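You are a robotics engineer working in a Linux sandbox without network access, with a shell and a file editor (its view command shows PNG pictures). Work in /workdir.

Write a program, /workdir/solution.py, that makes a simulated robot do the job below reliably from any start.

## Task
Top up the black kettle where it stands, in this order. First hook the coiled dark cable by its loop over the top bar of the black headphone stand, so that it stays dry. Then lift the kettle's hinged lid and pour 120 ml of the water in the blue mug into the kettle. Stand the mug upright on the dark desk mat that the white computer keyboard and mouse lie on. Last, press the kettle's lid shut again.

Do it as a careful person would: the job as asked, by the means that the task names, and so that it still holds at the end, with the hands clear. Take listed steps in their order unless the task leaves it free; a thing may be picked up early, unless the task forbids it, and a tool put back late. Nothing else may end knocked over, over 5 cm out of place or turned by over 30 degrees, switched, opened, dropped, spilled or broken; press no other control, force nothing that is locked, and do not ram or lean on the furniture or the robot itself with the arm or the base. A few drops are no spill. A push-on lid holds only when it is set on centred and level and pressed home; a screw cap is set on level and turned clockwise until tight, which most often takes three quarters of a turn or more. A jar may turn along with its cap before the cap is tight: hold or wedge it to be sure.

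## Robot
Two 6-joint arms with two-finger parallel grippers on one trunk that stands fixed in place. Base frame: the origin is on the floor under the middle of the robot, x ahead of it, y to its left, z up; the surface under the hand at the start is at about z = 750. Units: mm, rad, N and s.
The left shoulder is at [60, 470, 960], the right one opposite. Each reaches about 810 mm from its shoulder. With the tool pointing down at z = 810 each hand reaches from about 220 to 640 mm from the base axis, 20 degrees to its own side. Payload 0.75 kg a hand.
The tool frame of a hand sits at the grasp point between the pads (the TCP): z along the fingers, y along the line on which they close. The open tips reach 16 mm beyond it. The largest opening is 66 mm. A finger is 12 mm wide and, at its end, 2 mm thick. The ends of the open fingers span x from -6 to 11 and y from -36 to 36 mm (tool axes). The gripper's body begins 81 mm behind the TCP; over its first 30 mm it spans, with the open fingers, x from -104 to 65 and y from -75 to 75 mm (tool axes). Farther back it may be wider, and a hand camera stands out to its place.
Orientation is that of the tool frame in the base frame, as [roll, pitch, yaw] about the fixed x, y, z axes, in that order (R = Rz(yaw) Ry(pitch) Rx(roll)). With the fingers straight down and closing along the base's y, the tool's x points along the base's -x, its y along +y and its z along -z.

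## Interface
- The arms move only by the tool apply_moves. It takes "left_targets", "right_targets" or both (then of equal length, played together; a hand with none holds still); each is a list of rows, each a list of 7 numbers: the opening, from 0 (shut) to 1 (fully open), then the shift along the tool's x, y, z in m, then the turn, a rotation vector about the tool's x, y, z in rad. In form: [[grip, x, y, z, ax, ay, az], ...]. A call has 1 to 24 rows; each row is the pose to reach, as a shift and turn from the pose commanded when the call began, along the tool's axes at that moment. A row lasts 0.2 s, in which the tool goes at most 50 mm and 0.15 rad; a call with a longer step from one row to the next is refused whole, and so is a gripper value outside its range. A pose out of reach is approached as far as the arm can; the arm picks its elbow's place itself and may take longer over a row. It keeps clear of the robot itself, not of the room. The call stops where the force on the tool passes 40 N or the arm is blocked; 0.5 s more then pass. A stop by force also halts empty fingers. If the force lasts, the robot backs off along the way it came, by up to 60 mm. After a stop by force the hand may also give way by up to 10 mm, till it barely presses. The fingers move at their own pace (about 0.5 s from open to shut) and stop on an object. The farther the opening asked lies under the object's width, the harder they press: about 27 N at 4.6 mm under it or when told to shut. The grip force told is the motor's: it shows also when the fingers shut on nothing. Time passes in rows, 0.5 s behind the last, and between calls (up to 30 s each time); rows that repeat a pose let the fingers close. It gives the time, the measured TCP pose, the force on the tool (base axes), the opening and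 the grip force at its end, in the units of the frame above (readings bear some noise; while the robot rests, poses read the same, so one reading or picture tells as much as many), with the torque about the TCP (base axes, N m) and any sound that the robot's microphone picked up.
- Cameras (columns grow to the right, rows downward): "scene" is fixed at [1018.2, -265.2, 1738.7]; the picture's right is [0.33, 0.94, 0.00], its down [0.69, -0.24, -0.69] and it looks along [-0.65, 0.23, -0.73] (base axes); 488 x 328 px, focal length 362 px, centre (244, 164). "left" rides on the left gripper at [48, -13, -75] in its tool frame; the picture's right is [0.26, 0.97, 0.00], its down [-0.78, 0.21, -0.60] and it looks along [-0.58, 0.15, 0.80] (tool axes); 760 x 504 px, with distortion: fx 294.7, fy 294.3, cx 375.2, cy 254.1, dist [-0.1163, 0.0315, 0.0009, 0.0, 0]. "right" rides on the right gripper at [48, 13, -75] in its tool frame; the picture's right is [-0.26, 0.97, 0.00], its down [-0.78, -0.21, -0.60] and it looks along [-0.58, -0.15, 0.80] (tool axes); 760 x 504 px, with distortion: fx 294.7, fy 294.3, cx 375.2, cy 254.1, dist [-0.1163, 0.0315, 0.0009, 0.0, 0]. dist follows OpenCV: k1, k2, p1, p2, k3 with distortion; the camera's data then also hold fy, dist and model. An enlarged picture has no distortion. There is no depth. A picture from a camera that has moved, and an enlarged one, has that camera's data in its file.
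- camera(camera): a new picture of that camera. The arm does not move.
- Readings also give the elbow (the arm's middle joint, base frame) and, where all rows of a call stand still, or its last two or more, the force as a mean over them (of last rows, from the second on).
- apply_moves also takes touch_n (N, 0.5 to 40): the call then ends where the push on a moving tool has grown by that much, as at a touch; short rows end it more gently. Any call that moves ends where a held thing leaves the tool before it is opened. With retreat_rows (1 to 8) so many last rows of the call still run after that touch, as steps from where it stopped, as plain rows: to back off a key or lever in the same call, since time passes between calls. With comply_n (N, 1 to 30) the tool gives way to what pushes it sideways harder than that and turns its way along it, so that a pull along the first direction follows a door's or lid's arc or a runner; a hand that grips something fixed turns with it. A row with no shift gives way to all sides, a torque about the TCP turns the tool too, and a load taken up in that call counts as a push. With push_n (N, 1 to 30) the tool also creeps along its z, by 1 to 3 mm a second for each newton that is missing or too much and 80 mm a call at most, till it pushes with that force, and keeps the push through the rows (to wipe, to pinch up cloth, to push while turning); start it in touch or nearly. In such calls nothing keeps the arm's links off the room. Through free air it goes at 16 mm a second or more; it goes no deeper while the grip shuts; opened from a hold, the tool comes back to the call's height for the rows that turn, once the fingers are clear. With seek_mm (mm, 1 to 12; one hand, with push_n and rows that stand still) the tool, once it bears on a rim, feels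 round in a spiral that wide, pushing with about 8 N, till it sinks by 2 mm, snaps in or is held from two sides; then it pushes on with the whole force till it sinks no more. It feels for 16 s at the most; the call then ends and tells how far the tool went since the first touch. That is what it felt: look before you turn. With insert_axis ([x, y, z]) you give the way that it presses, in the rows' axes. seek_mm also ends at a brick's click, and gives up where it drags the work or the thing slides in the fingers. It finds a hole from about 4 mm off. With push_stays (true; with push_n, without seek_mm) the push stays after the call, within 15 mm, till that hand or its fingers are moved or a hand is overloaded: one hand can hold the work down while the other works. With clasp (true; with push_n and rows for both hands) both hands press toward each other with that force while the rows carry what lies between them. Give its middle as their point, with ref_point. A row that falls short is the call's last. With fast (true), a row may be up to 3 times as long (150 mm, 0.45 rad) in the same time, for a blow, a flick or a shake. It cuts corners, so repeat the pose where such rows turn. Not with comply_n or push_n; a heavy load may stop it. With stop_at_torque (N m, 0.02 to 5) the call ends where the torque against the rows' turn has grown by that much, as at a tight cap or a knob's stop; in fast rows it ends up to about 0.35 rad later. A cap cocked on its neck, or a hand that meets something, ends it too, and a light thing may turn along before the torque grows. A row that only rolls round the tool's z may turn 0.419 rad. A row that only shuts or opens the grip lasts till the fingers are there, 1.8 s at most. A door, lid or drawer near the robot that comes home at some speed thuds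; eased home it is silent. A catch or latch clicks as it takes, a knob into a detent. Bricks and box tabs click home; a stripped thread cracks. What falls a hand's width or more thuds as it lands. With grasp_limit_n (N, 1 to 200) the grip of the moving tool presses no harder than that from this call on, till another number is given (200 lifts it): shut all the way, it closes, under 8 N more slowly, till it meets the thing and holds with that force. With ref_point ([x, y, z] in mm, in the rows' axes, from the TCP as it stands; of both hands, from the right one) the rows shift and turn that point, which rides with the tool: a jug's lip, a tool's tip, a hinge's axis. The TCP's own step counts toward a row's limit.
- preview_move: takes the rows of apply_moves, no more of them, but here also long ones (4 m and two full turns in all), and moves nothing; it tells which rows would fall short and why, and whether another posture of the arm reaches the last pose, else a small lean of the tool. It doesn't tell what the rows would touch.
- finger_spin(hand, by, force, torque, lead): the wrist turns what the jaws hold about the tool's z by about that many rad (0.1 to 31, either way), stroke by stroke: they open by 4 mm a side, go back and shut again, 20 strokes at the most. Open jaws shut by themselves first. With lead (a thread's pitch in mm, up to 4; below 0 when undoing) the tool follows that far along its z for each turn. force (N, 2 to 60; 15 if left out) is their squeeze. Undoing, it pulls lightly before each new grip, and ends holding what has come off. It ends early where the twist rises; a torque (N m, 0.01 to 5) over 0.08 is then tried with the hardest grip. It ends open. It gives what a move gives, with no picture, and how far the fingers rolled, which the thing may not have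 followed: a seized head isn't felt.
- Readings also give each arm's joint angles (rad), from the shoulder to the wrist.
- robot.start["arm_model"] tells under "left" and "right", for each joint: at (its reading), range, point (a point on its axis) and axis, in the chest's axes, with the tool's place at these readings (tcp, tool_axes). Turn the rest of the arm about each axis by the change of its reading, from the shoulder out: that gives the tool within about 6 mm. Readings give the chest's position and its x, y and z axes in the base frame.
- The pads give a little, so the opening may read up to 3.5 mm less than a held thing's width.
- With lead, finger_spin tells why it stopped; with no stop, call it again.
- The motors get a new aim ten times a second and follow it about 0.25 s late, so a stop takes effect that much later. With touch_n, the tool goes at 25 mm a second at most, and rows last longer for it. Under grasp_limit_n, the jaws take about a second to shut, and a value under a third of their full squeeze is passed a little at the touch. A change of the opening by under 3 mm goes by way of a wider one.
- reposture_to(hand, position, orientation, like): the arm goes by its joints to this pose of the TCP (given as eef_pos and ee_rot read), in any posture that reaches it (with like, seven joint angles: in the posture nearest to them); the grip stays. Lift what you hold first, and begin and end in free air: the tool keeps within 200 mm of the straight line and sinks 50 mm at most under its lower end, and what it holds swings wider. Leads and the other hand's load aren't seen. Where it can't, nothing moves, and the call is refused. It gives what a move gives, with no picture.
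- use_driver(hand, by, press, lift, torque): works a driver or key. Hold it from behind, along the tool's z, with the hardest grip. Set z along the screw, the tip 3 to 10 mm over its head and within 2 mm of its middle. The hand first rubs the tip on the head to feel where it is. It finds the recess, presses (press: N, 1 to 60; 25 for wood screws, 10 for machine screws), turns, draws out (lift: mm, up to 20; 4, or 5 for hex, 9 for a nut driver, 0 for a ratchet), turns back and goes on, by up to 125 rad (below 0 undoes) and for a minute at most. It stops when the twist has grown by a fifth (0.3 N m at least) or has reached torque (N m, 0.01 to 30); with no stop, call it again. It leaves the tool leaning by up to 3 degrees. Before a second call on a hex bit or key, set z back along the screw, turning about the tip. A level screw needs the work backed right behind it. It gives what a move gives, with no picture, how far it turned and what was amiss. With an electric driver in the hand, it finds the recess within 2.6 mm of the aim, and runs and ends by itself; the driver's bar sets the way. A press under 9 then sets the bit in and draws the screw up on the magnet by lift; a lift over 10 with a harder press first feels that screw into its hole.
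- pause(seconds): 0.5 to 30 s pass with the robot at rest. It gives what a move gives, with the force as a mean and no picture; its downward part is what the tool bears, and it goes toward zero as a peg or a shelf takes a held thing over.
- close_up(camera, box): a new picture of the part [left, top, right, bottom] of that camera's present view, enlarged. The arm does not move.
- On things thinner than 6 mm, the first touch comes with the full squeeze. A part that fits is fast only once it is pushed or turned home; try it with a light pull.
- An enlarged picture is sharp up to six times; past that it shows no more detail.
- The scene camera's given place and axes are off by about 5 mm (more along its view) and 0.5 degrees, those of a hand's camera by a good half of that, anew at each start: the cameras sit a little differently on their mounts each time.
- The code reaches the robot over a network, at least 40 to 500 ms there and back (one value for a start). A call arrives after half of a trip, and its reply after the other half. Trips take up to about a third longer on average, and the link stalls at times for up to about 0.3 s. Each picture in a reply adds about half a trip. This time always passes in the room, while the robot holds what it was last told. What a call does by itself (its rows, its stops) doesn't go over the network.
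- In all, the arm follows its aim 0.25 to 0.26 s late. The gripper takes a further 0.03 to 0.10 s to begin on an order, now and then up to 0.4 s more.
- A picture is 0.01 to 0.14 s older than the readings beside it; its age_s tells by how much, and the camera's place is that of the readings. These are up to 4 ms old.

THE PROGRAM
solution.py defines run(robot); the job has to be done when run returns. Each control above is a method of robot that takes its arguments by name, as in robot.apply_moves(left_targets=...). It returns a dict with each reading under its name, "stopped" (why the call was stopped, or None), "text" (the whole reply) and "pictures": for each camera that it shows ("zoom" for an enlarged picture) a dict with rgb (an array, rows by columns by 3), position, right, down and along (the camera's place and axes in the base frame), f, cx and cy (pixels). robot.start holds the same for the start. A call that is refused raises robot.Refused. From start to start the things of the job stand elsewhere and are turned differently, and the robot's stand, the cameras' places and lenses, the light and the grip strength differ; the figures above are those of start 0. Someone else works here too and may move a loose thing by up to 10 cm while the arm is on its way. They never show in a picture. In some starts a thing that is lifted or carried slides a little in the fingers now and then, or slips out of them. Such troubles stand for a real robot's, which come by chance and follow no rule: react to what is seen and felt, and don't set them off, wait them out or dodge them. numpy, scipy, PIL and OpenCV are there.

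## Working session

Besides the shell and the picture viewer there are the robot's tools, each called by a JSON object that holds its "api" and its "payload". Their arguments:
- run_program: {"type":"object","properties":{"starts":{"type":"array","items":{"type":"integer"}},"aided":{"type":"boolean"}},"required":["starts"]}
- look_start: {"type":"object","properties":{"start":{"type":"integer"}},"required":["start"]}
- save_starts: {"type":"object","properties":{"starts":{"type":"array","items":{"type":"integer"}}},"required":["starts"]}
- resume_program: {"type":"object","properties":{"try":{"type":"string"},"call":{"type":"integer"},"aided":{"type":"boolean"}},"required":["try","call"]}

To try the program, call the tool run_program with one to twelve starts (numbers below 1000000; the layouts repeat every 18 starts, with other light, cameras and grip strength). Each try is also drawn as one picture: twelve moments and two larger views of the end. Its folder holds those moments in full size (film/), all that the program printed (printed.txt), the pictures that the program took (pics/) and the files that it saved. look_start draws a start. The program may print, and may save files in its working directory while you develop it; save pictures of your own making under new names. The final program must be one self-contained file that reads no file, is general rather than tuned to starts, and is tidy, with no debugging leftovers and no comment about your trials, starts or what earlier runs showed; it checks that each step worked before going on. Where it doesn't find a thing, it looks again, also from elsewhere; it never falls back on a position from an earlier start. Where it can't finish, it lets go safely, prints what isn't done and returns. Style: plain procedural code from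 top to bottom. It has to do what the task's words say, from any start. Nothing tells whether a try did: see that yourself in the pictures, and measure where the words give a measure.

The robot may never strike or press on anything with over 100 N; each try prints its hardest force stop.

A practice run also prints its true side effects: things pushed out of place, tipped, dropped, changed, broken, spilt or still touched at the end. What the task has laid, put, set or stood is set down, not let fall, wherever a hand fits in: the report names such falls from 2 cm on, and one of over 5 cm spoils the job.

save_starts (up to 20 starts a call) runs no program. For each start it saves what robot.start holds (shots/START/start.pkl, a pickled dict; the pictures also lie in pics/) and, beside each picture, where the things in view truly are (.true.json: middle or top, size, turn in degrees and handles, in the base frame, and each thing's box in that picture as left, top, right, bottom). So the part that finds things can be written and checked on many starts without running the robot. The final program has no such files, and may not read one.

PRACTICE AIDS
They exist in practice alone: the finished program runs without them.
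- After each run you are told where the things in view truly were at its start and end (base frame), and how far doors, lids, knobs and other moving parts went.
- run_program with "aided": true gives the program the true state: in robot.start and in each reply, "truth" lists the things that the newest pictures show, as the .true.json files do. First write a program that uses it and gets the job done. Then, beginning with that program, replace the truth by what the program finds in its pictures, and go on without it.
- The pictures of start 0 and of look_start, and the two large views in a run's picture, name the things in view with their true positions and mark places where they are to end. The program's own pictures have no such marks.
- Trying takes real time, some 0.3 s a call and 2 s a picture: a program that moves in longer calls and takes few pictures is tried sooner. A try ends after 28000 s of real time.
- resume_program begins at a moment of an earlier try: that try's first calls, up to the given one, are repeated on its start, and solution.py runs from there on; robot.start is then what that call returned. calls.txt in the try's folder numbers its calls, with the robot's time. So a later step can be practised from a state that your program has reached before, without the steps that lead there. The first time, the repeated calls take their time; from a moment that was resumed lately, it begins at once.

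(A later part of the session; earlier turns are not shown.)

{"api": "run_program", "payload": {"starts": [6,8,9,18,25], "aided": true}}

```text
start 6: the program ran to its end; ended at 463 s after 278 calls; force stops 0; side effects: mug blue tipped; spilled 175 ml or g; something was spilt; picture: runs/035_start6/film.png
truly, at the start (base frame, mm): coiled cable middle [291.0, -177.0, 757.0], turned -141.0 degrees; headphone stand top [423.0, -202.0, 1021.0], turned -90.0 degrees; kettle lid middle [372.0, 9.0, 949.0], turned to -0.0 degrees (shut 0.0, open 82.0); mug middle [343.0, 403.0, 797.0], turned 94.0 degrees; kettle middle [344.0, 4.0, 848.0], turned -169.0 degrees; desk mat middle [666.0, 405.0, 751.0], turned -91.0 degrees; kettle switch middle [302.0, 94.0, 772.0], turned to -0.0 degrees (shut 0.0, open 14.0); headphone stand middle [435.0, -201.0, 891.0], turned -90.0 degrees
truly, at the end (base frame, mm): coiled cable middle [291.0, -177.0, 757.0], turned -141.0 degrees; headphone stand top [423.0, -202.0, 1021.0], turned -90.0 degrees; kettle lid middle [372.0, 9.0, 949.0], turned to -0.0 degrees (shut 0.0, open 82.0); mug middle [422.0, 284.0, 781.0], turned 10.0 degrees; kettle middle [344.0, 4.0, 848.0], turned -169.0 degrees; desk mat middle [666.0, 405.0, 751.0], turned -91.0 degrees
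truly, parts that move: kettle lid turns from 0 (shut) to 82 (open) degrees: -0 at the start, -0 to -0 on the way, -0 at the end; kettle switch turns from 0 (shut) to 14 (open) degrees: -0 at the start, -0 to -0 on the way, -0 at the end; right ctrl key slides from 0 (shut) to 2 (open) mm: -0 at the start, -0 to -0 on the way, -0 at the end; arrow right key slides from 0 (shut) to 2 (open) mm: -0 at the start, -0 to -0 on the way, -0 at the end; menu key slides from 0 (shut) to 2 (open) mm: -0 at the start, -0 to -0 on the way, -0 at the end; number pad zero key slides from 0 (shut) to 2 (open) mm: -0 at the start, -0 to -0 on the way, -0 at the end; right alt key slides from 0 (shut) to 2 (open) mm: -0 at the start, -0 to -0 on the way, -0 at the end; arrow left key slides from 0 (shut) to 2 (open) mm: -0 at the start, -0 to -0 on the way, -0 at the end
    raise RuntimeError(f"the {name} can't be found")
RuntimeError: the mug can't be found

start 8: the program ran to its end; ended at 703 s after 458 calls; force stops 0; side effects: spilled 18 ml or g; something was spilt; picture: runs/035_start8/film.png
truly, at the start (base frame, mm): coiled cable middle [295.0, -203.0, 757.0], turned 74.0 degrees; headphone stand top [373.0, -392.0, 1020.0], turned 34.0 degrees; kettle lid middle [471.0, -43.0, 949.0], turned to -0.0 degrees (shut 0.0, open 82.0); mug middle [426.0, 149.0, 797.0], turned -131.0 degrees; kettle middle [470.0, -71.0, 848.0], turned -90.0 degrees; desk mat middle [716.0, 305.0, 751.0], turned -91.0 degrees; headphone stand middle [368.0, -385.0, 890.0], turned 34.0 degrees; kettle switch middle [373.0, -95.0, 772.0], turned to -0.0 degrees (shut 0.0, open 14.0)
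truly, at the end (base frame, mm): coiled cable middle [295.0, -203.0, 757.0], turned 74.0 degrees; headphone stand top [373.0, -392.0, 1020.0], turned 34.0 degrees; kettle lid middle [471.0, -43.0, 949.0], turned to -0.0 degrees (shut 0.0, open 82.0); mug middle [427.0, 148.0, 797.0], turned -123.0 degrees; kettle middle [470.0, -71.0, 848.0], turned -90.0 degrees; desk mat middle [716.0, 305.0, 751.0], turned -91.0 degrees; kettle switch middle [373.0, -95.0, 772.0], turned to -0.0 degrees (shut 0.0, open 14.0); number pad zero key middle [758.0, 170.0, 759.0], slid to -0.0 (shut 0.0, open 2.0); arrow right key middle [758.0, 202.0, 759.0], slid to -0.0 (shut 0.0, open 2.0); number pad point key middle [758.0, 142.0, 759.0], slid to -0.0 (shut 0.0, open 2.0); arrow down key middle [759.0, 220.0, 759.0], slid to -0.0 (shut 0.0, open 2.0); number pad comma key middle [758.0, 123.0, 759.0], slid to -0.0 (shut 0.0, open 2.0); arrow left key middle [759.0, 239.0, 759.0], slid to -0.0 (shut 0.0, open 2.0); right ctrl key middle [759.0, 266.0, 759.0], slid to -0.0 (shut 0.0, open 2.0); menu key middle [759.0, 294.0, 759.0], slid to -0.0 (shut 0.0, open 2.0); number pad one key middle [777.0, 179.0, 760.0], slid to -0.0 (shut 0.0, open 2.0)
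truly, parts that move: kettle lid turns from 0 (shut) to 82 (open) degrees: -0 at the start, -0 to -0 on the way, -0 at the end; kettle switch turns from 0 (shut) to 14 (open) degrees: -0 at the start, -0 to -0 on the way, -0 at the end; number pad point key slides from 0 (shut) to 2 (open) mm: -0 at the start, -0 to -0 on the way, -0 at the end; number pad zero key slides from 0 (shut) to 2 (open) mm: -0 at the start, -0 to -0 on the way, -0 at the end; number pad comma key slides from 0 (shut) to 2 (open) mm: -0 at the start, -0 to -0 on the way, -0 at the end; arrow right key slides from 0 (shut) to 2 (open) mm: -0 at the start, -0 to -0 on the way, -0 at the end; arrow down key slides from 0 (shut) to 2 (open) mm: -0 at the start, -0 to -0 on the way, -0 at the end; arrow left key slides from 0 (shut) to 2 (open) mm: -0 at the start, -0 to -0 on the way, -0 at the end

start 9: the program ran to its end; ended at 743 s after 451 calls; force stops 0; side effects: something was spilt; picture: runs/035_start9/film.png
truly, at the start (base frame, mm): coiled cable middle [246.0, -202.0, 757.0], turned 165.0 degrees; headphone stand top [393.0, -263.0, 1020.0], turned -89.0 degrees; kettle lid middle [371.0, 38.0, 949.0], turned to -0.0 degrees (shut 0.0, open 82.0); mug middle [353.0, 355.0, 797.0], turned 29.0 degrees; kettle middle [376.0, 10.0, 848.0], turned -79.0 degrees; desk mat middle [666.0, 355.0, 751.0], turned -91.0 degrees; kettle switch middle [286.0, -32.0, 772.0], turned to -0.0 degrees (shut 0.0, open 14.0); headphone stand middle [402.0, -263.0, 890.0], turned -89.0 degrees
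truly, at the end (base frame, mm): coiled cable middle [246.0, -202.0, 757.0], turned 165.0 degrees; headphone stand top [393.0, -263.0, 1020.0], turned -89.0 degrees; kettle lid middle [371.0, 38.0, 949.0], turned to -0.0 degrees (shut 0.0, open 82.0); mug middle [354.0, 355.0, 797.0], turned 33.0 degrees; kettle middle [376.0, 10.0, 848.0], turned -79.0 degrees; desk mat middle [666.0, 355.0, 751.0], turned -91.0 degrees; kettle switch middle [286.0, -32.0, 772.0], turned to -0.0 degrees (shut 0.0, open 14.0); menu key middle [709.0, 344.0, 759.0], slid to -0.0 (shut 0.0, open 2.0); right alt key middle [709.0, 371.0, 759.0], slid to -0.0 (shut 0.0, open 2.0); right ctrl key middle [709.0, 316.0, 759.0], slid to -0.0 (shut 0.0, open 2.0); headphone stand middle [402.0, -263.0, 890.0], turned -89.0 degrees; arrow left key middle [709.0, 289.0, 759.0], slid to -0.0 (shut 0.0, open 2.0); arrow down key middle [709.0, 270.0, 759.0], slid to -0.0 (shut 0.0, open 2.0); space key middle [710.0, 444.0, 759.0], slid to -0.0 (shut 0.0, open 2.0); arrow right key middle [708.0, 252.0, 759.0], slid to -0.0 (shut 0.0, open 2.0); slash key middle [728.0, 362.0, 760.0], slid to -0.0 (shut 0.0, open 2.0)
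truly, parts that move: kettle lid turns from 0 (shut) to 82 (open) degrees: -0 at the start, -0 to -0 on the way, -0 at the end; kettle switch turns from 0 (shut) to 14 (open) degrees: -0 at the start, -0 to -0 on the way, -0 at the end; menu key slides from 0 (shut) to 2 (open) mm: -0 at the start, -0 to -0 on the way, -0 at the end; right ctrl key slides from 0 (shut) to 2 (open) mm: -0 at the start, -0 to -0 on the way, -0 at the end; right alt key slides from 0 (shut) to 2 (open) mm: -0 at the start, -0 to -0 on the way, -0 at the end; arrow left key slides from 0 (shut) to 2 (open) mm: -0 at the start, -0 to -0 on the way, -0 at the end; arrow down key slides from 0 (shut) to 2 (open) mm: -0 at the start, -0 to -0 on the way, -0 at the end; arrow right key slides from 0 (shut) to 2 (open) mm: -0 at the start, -0 to -0 on the way, -0 at the end

start 18: the program ran to its end; ended at 783 s after 476 calls; force stops 0; side effects: none; picture: runs/035_start18/film.png
truly, at the start (base frame, mm): coiled cable middle [379.0, -242.0, 757.0], turned -179.0 degrees; headphone stand top [398.0, -406.0, 1020.0], turned -55.0 degrees; kettle lid middle [433.0, -68.0, 949.0], turned to -0.0 degrees (shut 0.0, open 82.0); mug middle [370.0, 230.0, 797.0], turned -116.0 degrees; kettle middle [426.0, -41.0, 848.0], turned 104.0 degrees; desk mat middle [716.0, 305.0, 751.0], turned -91.0 degrees; headphone stand middle [405.0, -401.0, 890.0], turned -55.0 degrees
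truly, at the end (base frame, mm): coiled cable middle [379.0, -242.0, 757.0], turned -179.0 degrees; headphone stand top [398.0, -406.0, 1020.0], turned -55.0 degrees; kettle lid middle [433.0, -68.0, 949.0], turned to -0.0 degrees (shut 0.0, open 82.0); mug middle [367.0, 233.0, 797.0], turned -133.0 degrees; kettle middle [426.0, -41.0, 848.0], turned 104.0 degrees; desk mat middle [716.0, 305.0, 751.0], turned -91.0 degrees; kettle switch middle [514.0, 7.0, 772.0], turned to -0.0 degrees (shut 0.0, open 14.0); arrow left key middle [759.0, 239.0, 759.0], slid to -0.0 (shut 0.0, open 2.0); arrow down key middle [759.0, 220.0, 759.0], slid to -0.0 (shut 0.0, open 2.0); right ctrl key middle [759.0, 266.0, 759.0], slid to -0.0 (shut 0.0, open 2.0); arrow right key middle [758.0, 201.0, 759.0], slid to -0.0 (shut 0.0, open 2.0); menu key middle [759.0, 293.0, 759.0], slid to -0.0 (shut 0.0, open 2.0); number pad zero key middle [758.0, 170.0, 759.0], slid to -0.0 (shut 0.0, open 2.0); right alt key middle [760.0, 321.0, 759.0], slid to -0.0 (shut 0.0, open 2.0); number pad point key middle [758.0, 142.0, 759.0], slid to -0.0 (shut 0.0, open 2.0); arrow up key middle [777.0, 220.0, 760.0], slid to -0.0 (shut 0.0, open 2.0)
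truly, parts that move: kettle lid turns from 0 (shut) to 82 (open) degrees: -0 at the start, -0 to -0 on the way, -0 at the end; kettle switch turns from 0 (shut) to 14 (open) degrees: -0 at the start, -0 to -0 on the way, -0 at the end; arrow down key slides from 0 (shut) to 2 (open) mm: -0 at the start, -0 to -0 on the way, -0 at the end; arrow right key slides from 0 (shut) to 2 (open) mm: -0 at the start, -0 to -0 on the way, -0 at the end; arrow left key slides from 0 (shut) to 2 (open) mm: -0 at the start, -0 to -0 on the way, -0 at the end; number pad zero key slides from 0 (shut) to 2 (open) mm: -0 at the start, -0 to -0 on the way, -0 at the end; right ctrl key slides from 0 (shut) to 2 (open) mm: -0 at the start, -0 to -0 on the way, -0 at the end; number pad point key slides from 0 (shut) to 2 (open) mm: -0 at the start, -0 to -0 on the way, -0 at the end

start 25: the program ran to its end; ended at 371 s after 199 calls; force stops 0; side effects: mug blue tipped; spilled 4 ml or g; something was spilt; picture: runs/035_start25/film.png
truly, at the start (base frame, mm): coiled cable middle [337.0, -213.0, 757.0], turned -49.0 degrees; headphone stand top [473.0, -252.0, 1021.0], turned -90.0 degrees; kettle lid middle [440.0, 0.0, 949.0], turned to -0.0 degrees (shut 0.0, open 82.0); mug middle [332.0, 223.0, 797.0], turned 0.0 degrees; kettle middle [412.0, 4.0, 848.0], turned 174.0 degrees; desk mat middle [716.0, 355.0, 751.0], turned -91.0 degrees; kettle switch middle [399.0, 102.0, 772.0], turned to -0.0 degrees (shut 0.0, open 14.0); headphone stand middle [485.0, -251.0, 891.0], turned -90.0 degrees
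truly, at the end (base frame, mm): coiled cable middle [337.0, -213.0, 757.0], turned -49.0 degrees; headphone stand top [473.0, -252.0, 1021.0], turned -90.0 degrees; kettle lid middle [440.0, 0.0, 949.0], turned to -0.0 degrees (shut 0.0, open 82.0); mug middle [284.0, 214.0, 795.0], turned -51.0 degrees; kettle middle [412.0, 4.0, 848.0], turned 174.0 degrees; desk mat middle [716.0, 355.0, 751.0], turned -91.0 degrees
truly, parts that move: kettle lid turns from 0 (shut) to 82 (open) degrees: -0 at the start, -0 to -0 on the way, -0 at the end; kettle switch turns from 0 (shut) to 14 (open) degrees: -0 at the start, -0 to -0 on the way, -0 at the end; number pad point key slides from 0 (shut) to 2 (open) mm: -0 at the start, -0 to -0 on the way, -0 at the end; number pad comma key slides from 0 (shut) to 2 (open) mm: -0 at the start, -0 to -0 on the way, -0 at the end; number pad zero key slides from 0 (shut) to 2 (open) mm: -0 at the start, -0 to -0 on the way, -0 at the end; arrow right key slides from 0 (shut) to 2 (open) mm: -0 at the start, -0 to -0 on the way, -0 at the end; arrow down key slides from 0 (shut) to 2 (open) mm: -0 at the start, -0 to -0 on the way, -0 at the end; arrow left key slides from 0 (shut) to 2 (open) mm: -0 at the start, -0 to -0 on the way, -0 at the end
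    raise RuntimeError(f"the {name} can't be found")
RuntimeError: the mug can't be found
```

```bash
cd /workdir; grep -E "PICK|STOP|SOUND|Error" /workdir/runs/035_start{6,8,9,18,25}/trace.txt | cut -c1-220 | head -150
```

```text
/workdir/runs/035_start6/trace.txt:PICK 0 14 w6.4 | TF20 w6.4 z15 t2 top-18 lean11 | F20 w6.4 z53 t2 | None F20 w6.6 z148 t36 | F20 w6.6 z54 t1 top-18 lean11
/workdir/runs/035_start6/trace.txt:PICK 1 -14 w4.1 | TF20 w3.5 z1 t1 top-4 lean-13 | F20 w3.8 z37 t2 | None F20 w3.8 z119 t37 | F20 w3.8 z37 t2 top-4 lean-13
/workdir/runs/035_start6/trace.txt:PICK 2 14 w5.6 | TF20 w5.3 z16 t0 top-19 lean13 | F20 w5.3 z55 t0 | None F19 w5.3 z142 t35 | F20 w5.3 z56 t1 top-19 lean13
/workdir/runs/035_start6/trace.txt:PICK 3 -14 w4.1 | FF20 w4.1 z3 t4 top-20 lean-14 | F20 w3.7 z39 t3 | None F20 w4.0 z126 t37 | F20 w4.0 z39 t3 top-20 lean-14
/workdir/runs/035_start6/trace.txt:PICK 4 14 w6.2 | TF12 w6.2 z12 t7 top-17 lean8 | F12 w6.2 z50 t1 | None F10 w5.1 z142 t34 | F11 w5.4 z46 t6 top-17 lean2
/workdir/runs/035_start6/trace.txt:PICK 5 -14 w6.6 | TF12 w5.9 z13 t5 top-18 lean-11 | F12 w5.9 z53 t1 | None F12 w5.2 z134 t35 | F12 w5.6 z44 t4 top-13 lean-8
/workdir/runs/035_start6/trace.txt:PICK 6 14 w6.3 | TF20 w6.2 z12 t7 top-17 lean9 | F20 w6.2 z52 t1 | None F20 w5.3 z138 t34 | F20 w5.3 z48 t8 top-17 lean1
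/workdir/runs/035_start6/trace.txt:  STOP call 246 stopped in row 11 (left hand): the held thing left the tool; the commanded pose is now the measured one
/workdir/runs/035_start6/trace.txt:PICK 7 -14 w5.6 | TF20 w5.6 z16 t2 top-18 lean-13 | F20 w5.6 z54 t0 | stopped in r F16 w0.2 z-16 t89
/workdir/runs/035_start6/trace.txt:    raise RuntimeError(f"the {name} can't be found")
/workdir/runs/035_start6/trace.txt:RuntimeError: the mug can't be found
/workdir/runs/035_start8/trace.txt:  STOP call 61 stopped in row 13 (left hand): the held thing left the tool; the commanded pose is now the measured one
/workdir/runs/035_start8/trace.txt:PICK 0 14 w6.2 | TF33 w6.4 z10 t3 top-18 lean12 | F33 w6.4 z46 t1 | stopped in r F26 w0.1 z0 t0
/workdir/runs/035_start8/trace.txt:PICK 1 -14 w4.6 | TF33 w4.6 z13 t1 top-19 lean-13 | F33 w4.6 z49 t0 | None F33 w4.6 z142 t35 | F33 w4.5 z47 t1 top-19 lean-13
/workdir/runs/035_start8/trace.txt:PICK 2 14 w5.5 | TF34 w5.0 z10 t2 top-18 lean13 | F33 w5.0 z49 t0 | out of reach F33 w5.0 z50 t0 | F33 w5.0 z50 t0 top-18 lean13
/workdir/runs/035_start8/trace.txt:PICK 3 -14 w5.0 | TF33 w5.0 z10 t3 top-19 lean-14 | F32 w5.0 z46 t0 | out of reach F32 w5.0 z46 t0 | F32 w5.0 z46 t0 top-19 lean-14
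/workdir/runs/035_start8/trace.txt:PICK 4 14 w6.5 | TF18 w6.4 z5 t6 top-19 lean9 | F18 w6.3 z42 t0 | None F14 w5.3 z126 t34 | F15 w5.3 z41 t8 top-15 lean1
/workdir/runs/035_start8/trace.txt:PICK 5 -14 w4.2 | TF14 w4.4 z11 t1 top-19 lean-14 | F15 w4.4 z46 t0 | None F13 w4.1 z124 t34 | F14 w4.2 z51 t1 top-19 lean-14
/workdir/runs/035_start8/trace.txt:PICK 6 14 w5.3 | TF33 w5.3 z9 t1 top-21 lean14 | F33 w5.3 z44 t0 | None F33 w5.3 z131 t35 | F33 w5.3 z49 t1 top-21 lean14
/workdir/runs/035_start8/trace.txt:PICK 7 -14 w5.4 | TF33 w5.3 z10 t1 top-18 lean-13 | F33 w5.3 z47 t0 | None F33 w5.3 z128 t35 | F33 w5.3 z45 t2 top-17 lean-11
/workdir/runs/035_start8/trace.txt:PICK 8 14 w6.5 | TF33 w6.4 z10 t3 top-19 lean13 | F33 w6.4 z44 t1 | out of reach F33 w6.4 z44 t1 | F33 w6.4 z45 t1 top-19 lean13
/workdir/runs/035_start8/trace.txt:PICK 9 -14 w5.1 | TF33 w5.1 z9 t2 top-18 lean-13 | F33 w5.2 z47 t0 | None F33 w5.1 z134 t36 | F33 w4.5 z45 t4 top-17 lean-9
/workdir/runs/035_start8/trace.txt:PICK 10 14 w5.9 | TF13 w5.3 z7 t4 top-20 lean11 | F13 w5.3 z42 t1 | None F11 w5.0 z134 t32 | F12 w4.9 z43 t2 top-20 lean10
/workdir/runs/035_start8/trace.txt:PICK 11 -14 w5.7 | TF12 w5.3 z8 t4 top-18 lean-11 | F12 w5.3 z47 t0 | None F12 w5.5 z133 t35 | F12 w5.5 z45 t2 top-18 lean-10
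/workdir/runs/035_start8/trace.txt:PICK 12 14 w6.3 | TF33 w6.3 z10 t2 top-18 lean12 | F33 w6.3 z47 t0 | None F33 w4.9 z130 t33 | F33 w4.9 z46 t7 top-18 lean6
/workdir/runs/035_start8/trace.txt:PICK 13 -14 w5.1 | TF33 w5.2 z10 t2 top-19 lean-13 | F33 w5.2 z46 t0 | None F33 w5.2 z144 t35 | F33 w5.2 z46 t0 top-19 lean-12
/workdir/runs/035_start8/trace.txt:PICK 14 14 w6.7 | TF33 w6.7 z10 t2 top-18 lean13 | F33 w6.7 z47 t0 | out of reach F33 w6.7 z48 t0 | F33 w6.7 z48 t0 top-18 lean13
/workdir/runs/035_start8/trace.txt:PICK 15 -14 w4.0 | TF33 w4.0 z13 t1 top-19 lean-15 | F33 w4.0 z50 t0 | out of reach F33 w4.0 z50 t0 | F33 w4.0 z51 t0 top-19 lean-15
/workdir/runs/035_start9/trace.txt:PICK 0 14 w6.6 | TF30 w6.5 z15 t3 top-19 lean12 | F30 w6.5 z53 t0 | None F30 w6.7 z148 t35 | F30 w6.3 z55 t1 top-19 lean11
/workdir/runs/035_start9/trace.txt:PICK 1 -14 w3.9 | TF30 w3.9 z16 t2 top-20 lean-15 | F29 w3.9 z55 t0 | None F30 w3.8 z145 t36 | F30 w3.8 z56 t2 top-19 lean-12
/workdir/runs/035_start9/trace.txt:PICK 2 14 w5.6 | TF30 w4.4 z17 t4 top-19 lean9 | F30 w4.4 z54 t0 | None F30 w4.2 z137 t34 | F30 w4.2 z54 t1 top-20 lean9
/workdir/runs/035_start9/trace.txt:PICK 3 -14 w4.4 | TF30 w4.5 z16 t1 top-21 lean-13 | F30 w4.5 z54 t0 | None F29 w4.5 z135 t36 | F30 w4.5 z52 t0 top-21 lean-13
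/workdir/runs/035_start9/trace.txt:PICK 4 14 w6.0 | TF11 w5.5 z13 t5 top-16 lean10 | F11 w5.5 z51 t0 | None F12 w5.0 z131 t34 | F12 w4.9 z48 t3 top-13 lean8
/workdir/runs/035_start9/trace.txt:  STOP call 193 stopped in row 8 (left hand): the held thing left the tool; the commanded pose is now the measured one
/workdir/runs/035_start9/trace.txt:PICK 5 -14 w6.8 | FF11 w5.7 z11 t7 top-19 lean-14 | F12 w0.1 z0 t0
/workdir/runs/035_start9/trace.txt:PICK 6 14 w5.3 | TF30 w4.7 z13 t5 top-18 lean9 | F30 w4.7 z55 t1 | None F30 w4.4 z143 t36 | F30 w4.4 z54 t4 top-17 lean6
/workdir/runs/035_start9/trace.txt:PICK 7 -14 w3.9 | TF30 w3.9 z15 t1 top-20 lean-13 | F30 w3.9 z54 t0 | None F30 w3.9 z135 t36 | F30 w3.7 z52 t1 top-20 lean-13
/workdir/runs/035_start9/trace.txt:PICK 8 14 w5.4 | TF29 w5.4 z16 t1 top-18 lean13 | F23 w0.1 z0 t0
/workdir/runs/035_start9/trace.txt:PICK 9 -14 w4.3 | TF29 w4.3 z17 t2 top-21 lean-12 | F30 w4.3 z53 t0 | None F30 w4.3 z134 t35 | F30 w4.3 z53 t0 top-21 lean-12
/workdir/runs/035_start9/trace.txt:PICK 10 14 w6.0 | TF13 w5.3 z11 t6 top-17 lean10 | F12 w5.3 z51 t1 | None F11 w5.0 z138 t33 | F12 w5.3 z50 t1 top-17 lean9
/workdir/runs/035_start9/trace.txt:PICK 11 -14 w5.1 | TF11 w5.4 z4 t6 top-9 lean-14 | F11 w5.3 z41 t1 | None F12 w5.3 z127 t34 | F11 w5.3 z41 t0 top-10 lean-13
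/workdir/runs/035_start9/trace.txt:PICK 12 14 w6.5 | TF30 w5.3 z11 t9 top-17 lean5 | F30 w5.3 z51 t0 | None F30 w4.9 z133 t33 | F30 w4.8 z55 t2 top-18 lean5
/workdir/runs/035_start9/trace.txt:PICK 13 -14 w4.2 | TF30 w4.1 z16 t3 top-20 lean-14 | F30 w4.7 z25 t8 | None F30 w4.2 z116 t40 | F29 w4.2 z27 t7 top8 lean-13
/workdir/runs/035_start9/trace.txt:PICK 14 14 w6.6 | TF30 w5.3 z12 t9 top-16 lean6 | F30 w5.3 z54 t0 | None F30 w4.8 z136 t34 | F30 w4.8 z55 t4 top-15 lean2
/workdir/runs/035_start9/trace.txt:PICK 15 -14 w5.2 | TF30 w5.0 z14 t4 top-18 lean-12 | F29 w5.0 z54 t1 | None F30 w4.6 z136 t36 | F30 w4.6 z51 t5 top-16 lean-8
/workdir/runs/035_start18/trace.txt:PICK 0 14 w6.5 | TF33 w6.3 z13 t3 top-18 lean12 | F33 w6.3 z51 t0 | None F33 w6.2 z147 t35 | F33 w6.2 z49 t0 top-18 lean11
/workdir/runs/035_start18/trace.txt:PICK 1 -14 w4.7 | TF33 w4.7 z14 t2 top-18 lean-13 | F33 w4.7 z52 t0 | None F33 w4.7 z139 t35 | F33 w4.7 z50 t1 top-17 lean-13
/workdir/runs/035_start18/trace.txt:PICK 2 14 w6.7 | TF33 w6.7 z12 t3 top-19 lean13 | F33 w6.6 z50 t0 | None F33 w6.2 z133 t34 | F33 w5.9 z49 t2 top-19 lean11
/workdir/runs/035_start18/trace.txt:PICK 3 -14 w4.7 | TF33 w4.7 z15 t1 top-18 lean-13 | F32 w4.7 z53 t0 | None F33 w3.9 z134 t36 | F33 w3.9 z51 t4 top-17 lean-10
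/workdir/runs/035_start18/trace.txt:PICK 4 14 w5.4 | TF14 w5.5 z11 t4 top-18 lean12 | F14 w4.8 z48 t5 | None F12 w4.6 z125 t34 | F12 w4.9 z49 t6 top-17 lean7
/workdir/runs/035_start18/trace.txt:PICK 5 -14 w6.0 | TF12 w5.7 z9 t4 top-20 lean-11 | F12 w5.7 z47 t1 | None F11 w5.3 z127 t36 | F11 w5.4 z48 t4 top-20 lean-8
/workdir/runs/035_start18/trace.txt:PICK 6 14 w5.4 | TF33 w5.4 z13 t1 top-19 lean13 | F32 w5.4 z51 t0 | None F33 w5.4 z139 t36 | F33 w5.4 z51 t1 top-19 lean13
/workdir/runs/035_start18/trace.txt:PICK 7 -14 w4.4 | TF33 w4.0 z12 t1 top-17 lean-14 | F33 w4.0 z51 t0 | None F33 w4.0 z127 t36 | F33 w4.2 z52 t1 top-17 lean-14
/workdir/runs/035_start18/trace.txt:PICK 8 14 w5.4 | TF33 w5.4 z14 t1 top-19 lean13 | F33 w5.4 z51 t0 | None F33 w5.4 z148 t36 | F33 w5.4 z52 t1 top-19 lean13
/workdir/runs/035_start18/trace.txt:PICK 9 -14 w4.7 | TF33 w4.7 z14 t2 top-21 lean-13 | F33 w4.7 z52 t0 | None F33 w4.7 z139 t35 | F33 w4.7 z51 t0 top-21 lean-13
/workdir/runs/035_start18/trace.txt:PICK 10 14 w5.8 | TF14 w5.2 z11 t4 top-18 lean11 | F13 w5.3 z50 t0 | None F12 w4.7 z137 t33 | F14 w5.0 z47 t1 top-18 lean10
/workdir/runs/035_start18/trace.txt:PICK 11 -14 w6.2 | TF12 w5.4 z9 t5 top-19 lean-11 | F13 w5.4 z50 t0 | None F11 w5.6 z132 t35 | F12 w5.7 z47 t3 top-18 lean-9
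/workdir/runs/035_start18/trace.txt:PICK 12 14 w5.4 | TF33 w5.5 z14 t1 top-19 lean13 | F34 w5.5 z51 t1 | None F33 w5.5 z147 t35 | F33 w5.5 z53 t0 top-19 lean13
/workdir/runs/035_start18/trace.txt:PICK 13 -14 w5.0 | TF33 w5.4 z13 t2 top-19 lean-13 | F33 w5.4 z51 t0 | None F32 w5.4 z145 t35 | F33 w5.3 z49 t0 top-19 lean-12
/workdir/runs/035_start18/trace.txt:PICK 14 14 w6.4 | TF33 w6.4 z13 t3 top-18 lean12 | F33 w6.4 z50 t0 | None F33 w6.3 z133 t35 | F33 w5.1 z51 t8 top-17 lean4
/workdir/runs/035_start18/trace.txt:PICK 15 -14 w5.3 | TF33 w5.0 z11 t3 top-17 lean-12 | F33 w5.0 z49 t0 | None F32 w4.9 z131 t36 | F33 w4.9 z51 t1 top-17 lean-12
/workdir/runs/035_start25/trace.txt:PICK 0 14 w5.3 | TF33 w5.3 z14 t0 top-18 lean14 | F33 w5.3 z52 t0 | None F33 w5.3 z144 t36 | F33 w5.5 z54 t1 top-18 lean14
/workdir/runs/035_start25/trace.txt:PICK 1 -14 w3.9 | TF33 w3.9 z16 t2 top-19 lean-15 | F33 w3.9 z54 t1 | None F33 w4.0 z137 t35 | F33 w4.1 z55 t0 top-19 lean-14
/workdir/runs/035_start25/trace.txt:PICK 2 14 w5.7 | TF33 w5.1 z13 t3 top-20 lean11 | F33 w4.6 z30 t5 | None F33 w4.1 z111 t38 | F34 w4.1 z29 t4 top-0 lean9
/workdir/runs/035_start25/trace.txt:PICK 3 -14 w4.3 | TF33 w4.3 z17 t2 top-22 lean-13 | F33 w4.3 z55 t0 | None F33 w4.3 z140 t35 | F32 w4.3 z52 t1 top-22 lean-13
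/workdir/runs/035_start25/trace.txt:  STOP call 166 stopped in row 8 (left hand): the held thing left the tool; the commanded pose is now the measured one
/workdir/runs/035_start25/trace.txt:PICK 4 14 w5.4 | TF12 w5.4 z5 t5 top-10 lean13 | F17 w0.0 z-2 t41
/workdir/runs/035_start25/trace.txt:    raise RuntimeError(f"the {name} can't be found")
/workdir/runs/035_start25/trace.txt:RuntimeError: the mug can't be found
```

```bash
cd /workdir/dev; wc -l p[0-9]_*.py; cat probe9.py
```

```text
  249 p1_arm.py
  283 p2_calib.py
  414 p3_things.py
  208 p4_plan.py
  145 p5_look.py
  158 p6_cable.py
  117 p7_lid.py
  367 p8_mug.py
   32 p9_run.py
 1973 total

def holds_of(lean, depth, x0=1.5):
    around, side = grid(np.arange(40, 321, 20), (-90, 90))
    return (shift(x0, 34.3 * np.sign(side), -depth) @ turn(Y, np.pi - lean * DEG) @ turn(Z, -side - around) @ shift(0, 0, -MUG_HEIGHT))
def probe(w):
    arm = w.arms['left']; rest(w, w.arms['right']); gauge(w, arm)
    home = w.things['mug']
    def look():
        w.robot.close_up(camera='left', box=[200, 150, 560, 390]); t = tr('mug')
        return f"F{ROBOT.last['left_finger_force']:.0f} w{arm.width} z{t['centre'][2] - 797:.0f} t{t['tilt']}"
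    def seat():
        return f"top{(arm.load.pose @ shift(0, 0, 95))[2, 3]:.0f} lean{np.degrees(np.arcsin(arm.load.pose[0, 2])):.0f}"
    for n in range(16):
        lean, force = (14, -14)[n % 2], (200, 200, 200, 200, 13, 13)[n % 6]; globals()['rim_holds'] = lambda: holds_of(lean, 20)
        worth = takings(w, arm, w.things['mug']) + 0.3 * np.random.default_rng(n).random(30)
        arm.opening = RIM_OPENING
        if not close_in(w, arm, "mug", shift(0, 0, np.array([95.0, 42, 0])) @ inverse(rim_holds()[worth.argmax()])):
            print('PICK no approach'); look_for(w, arm, 'mug'); continue
        standing, hold = w.things["mug"], inverse(tool_now(arm)) @ w.things["mug"]
        line = [f'PICK {n} {lean} w{grip(w, arm, 0, grasp_limit_n=force)}']
        arm.load = SimpleNamespace(name="mug", pose=hold)
        glide(w, arm, shift(0, 0, 18) @ tool_now(arm), 4)
        line.append(str(seat_mug(w, arm))[0] + look() + ' ' + seat())
        glide(w, arm, shift(0, 0, 40) @ righted(w.things["mug"]) @ inverse(arm.load.pose), 8)
        line.append(look())
        if arm.width > EMPTY and n >= 0:
            seat_mug(w, arm); mug = w.things['mug']; tool = inverse(arm.load.pose)
            lip = -unit((mug @ tool)[:3, 3] * [1, 1, 0] - mug[:3, 3] * [1, 1, 0]); top = mug[:3, 3] + 95 * Z
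            way = np.array([shift(top + up * Z) @ turn(np.cross(Z, lip), a * DEG) @ shift(-top) @ mug @ tool for up, a in ((30, 0), (60, 12), (80, 24), (80, 36))])
            start = tool_now(arm)
            line.append(str(glide(w, arm, way, 18))[:12] + ' ' + look())
            if arm.width > EMPTY:
                glide(w, arm, np.concatenate([way[::-1], [start]]), 18); seat_mug(w, arm); line.append(look() + ' ' + seat())
        print(' | '.join(line))
        if arm.width > EMPTY:
            seat_mug(w, arm); place = shift(*home[:2, 3], DESK) @ turn(Z, xyyaw(w.things['mug'])[2] * DEG)
            glide(w, arm, shift(0, 0, 16) @ place @ inverse(arm.load.pose), 8)
            glide(w, arm, shift(0, 0, -6) @ place @ inverse(arm.load.pose), 2.5, learn=False)
            release_mug(w, arm, place)
        else:
            release_mug(w, arm, standing); look_for(w, arm, 'mug')
```

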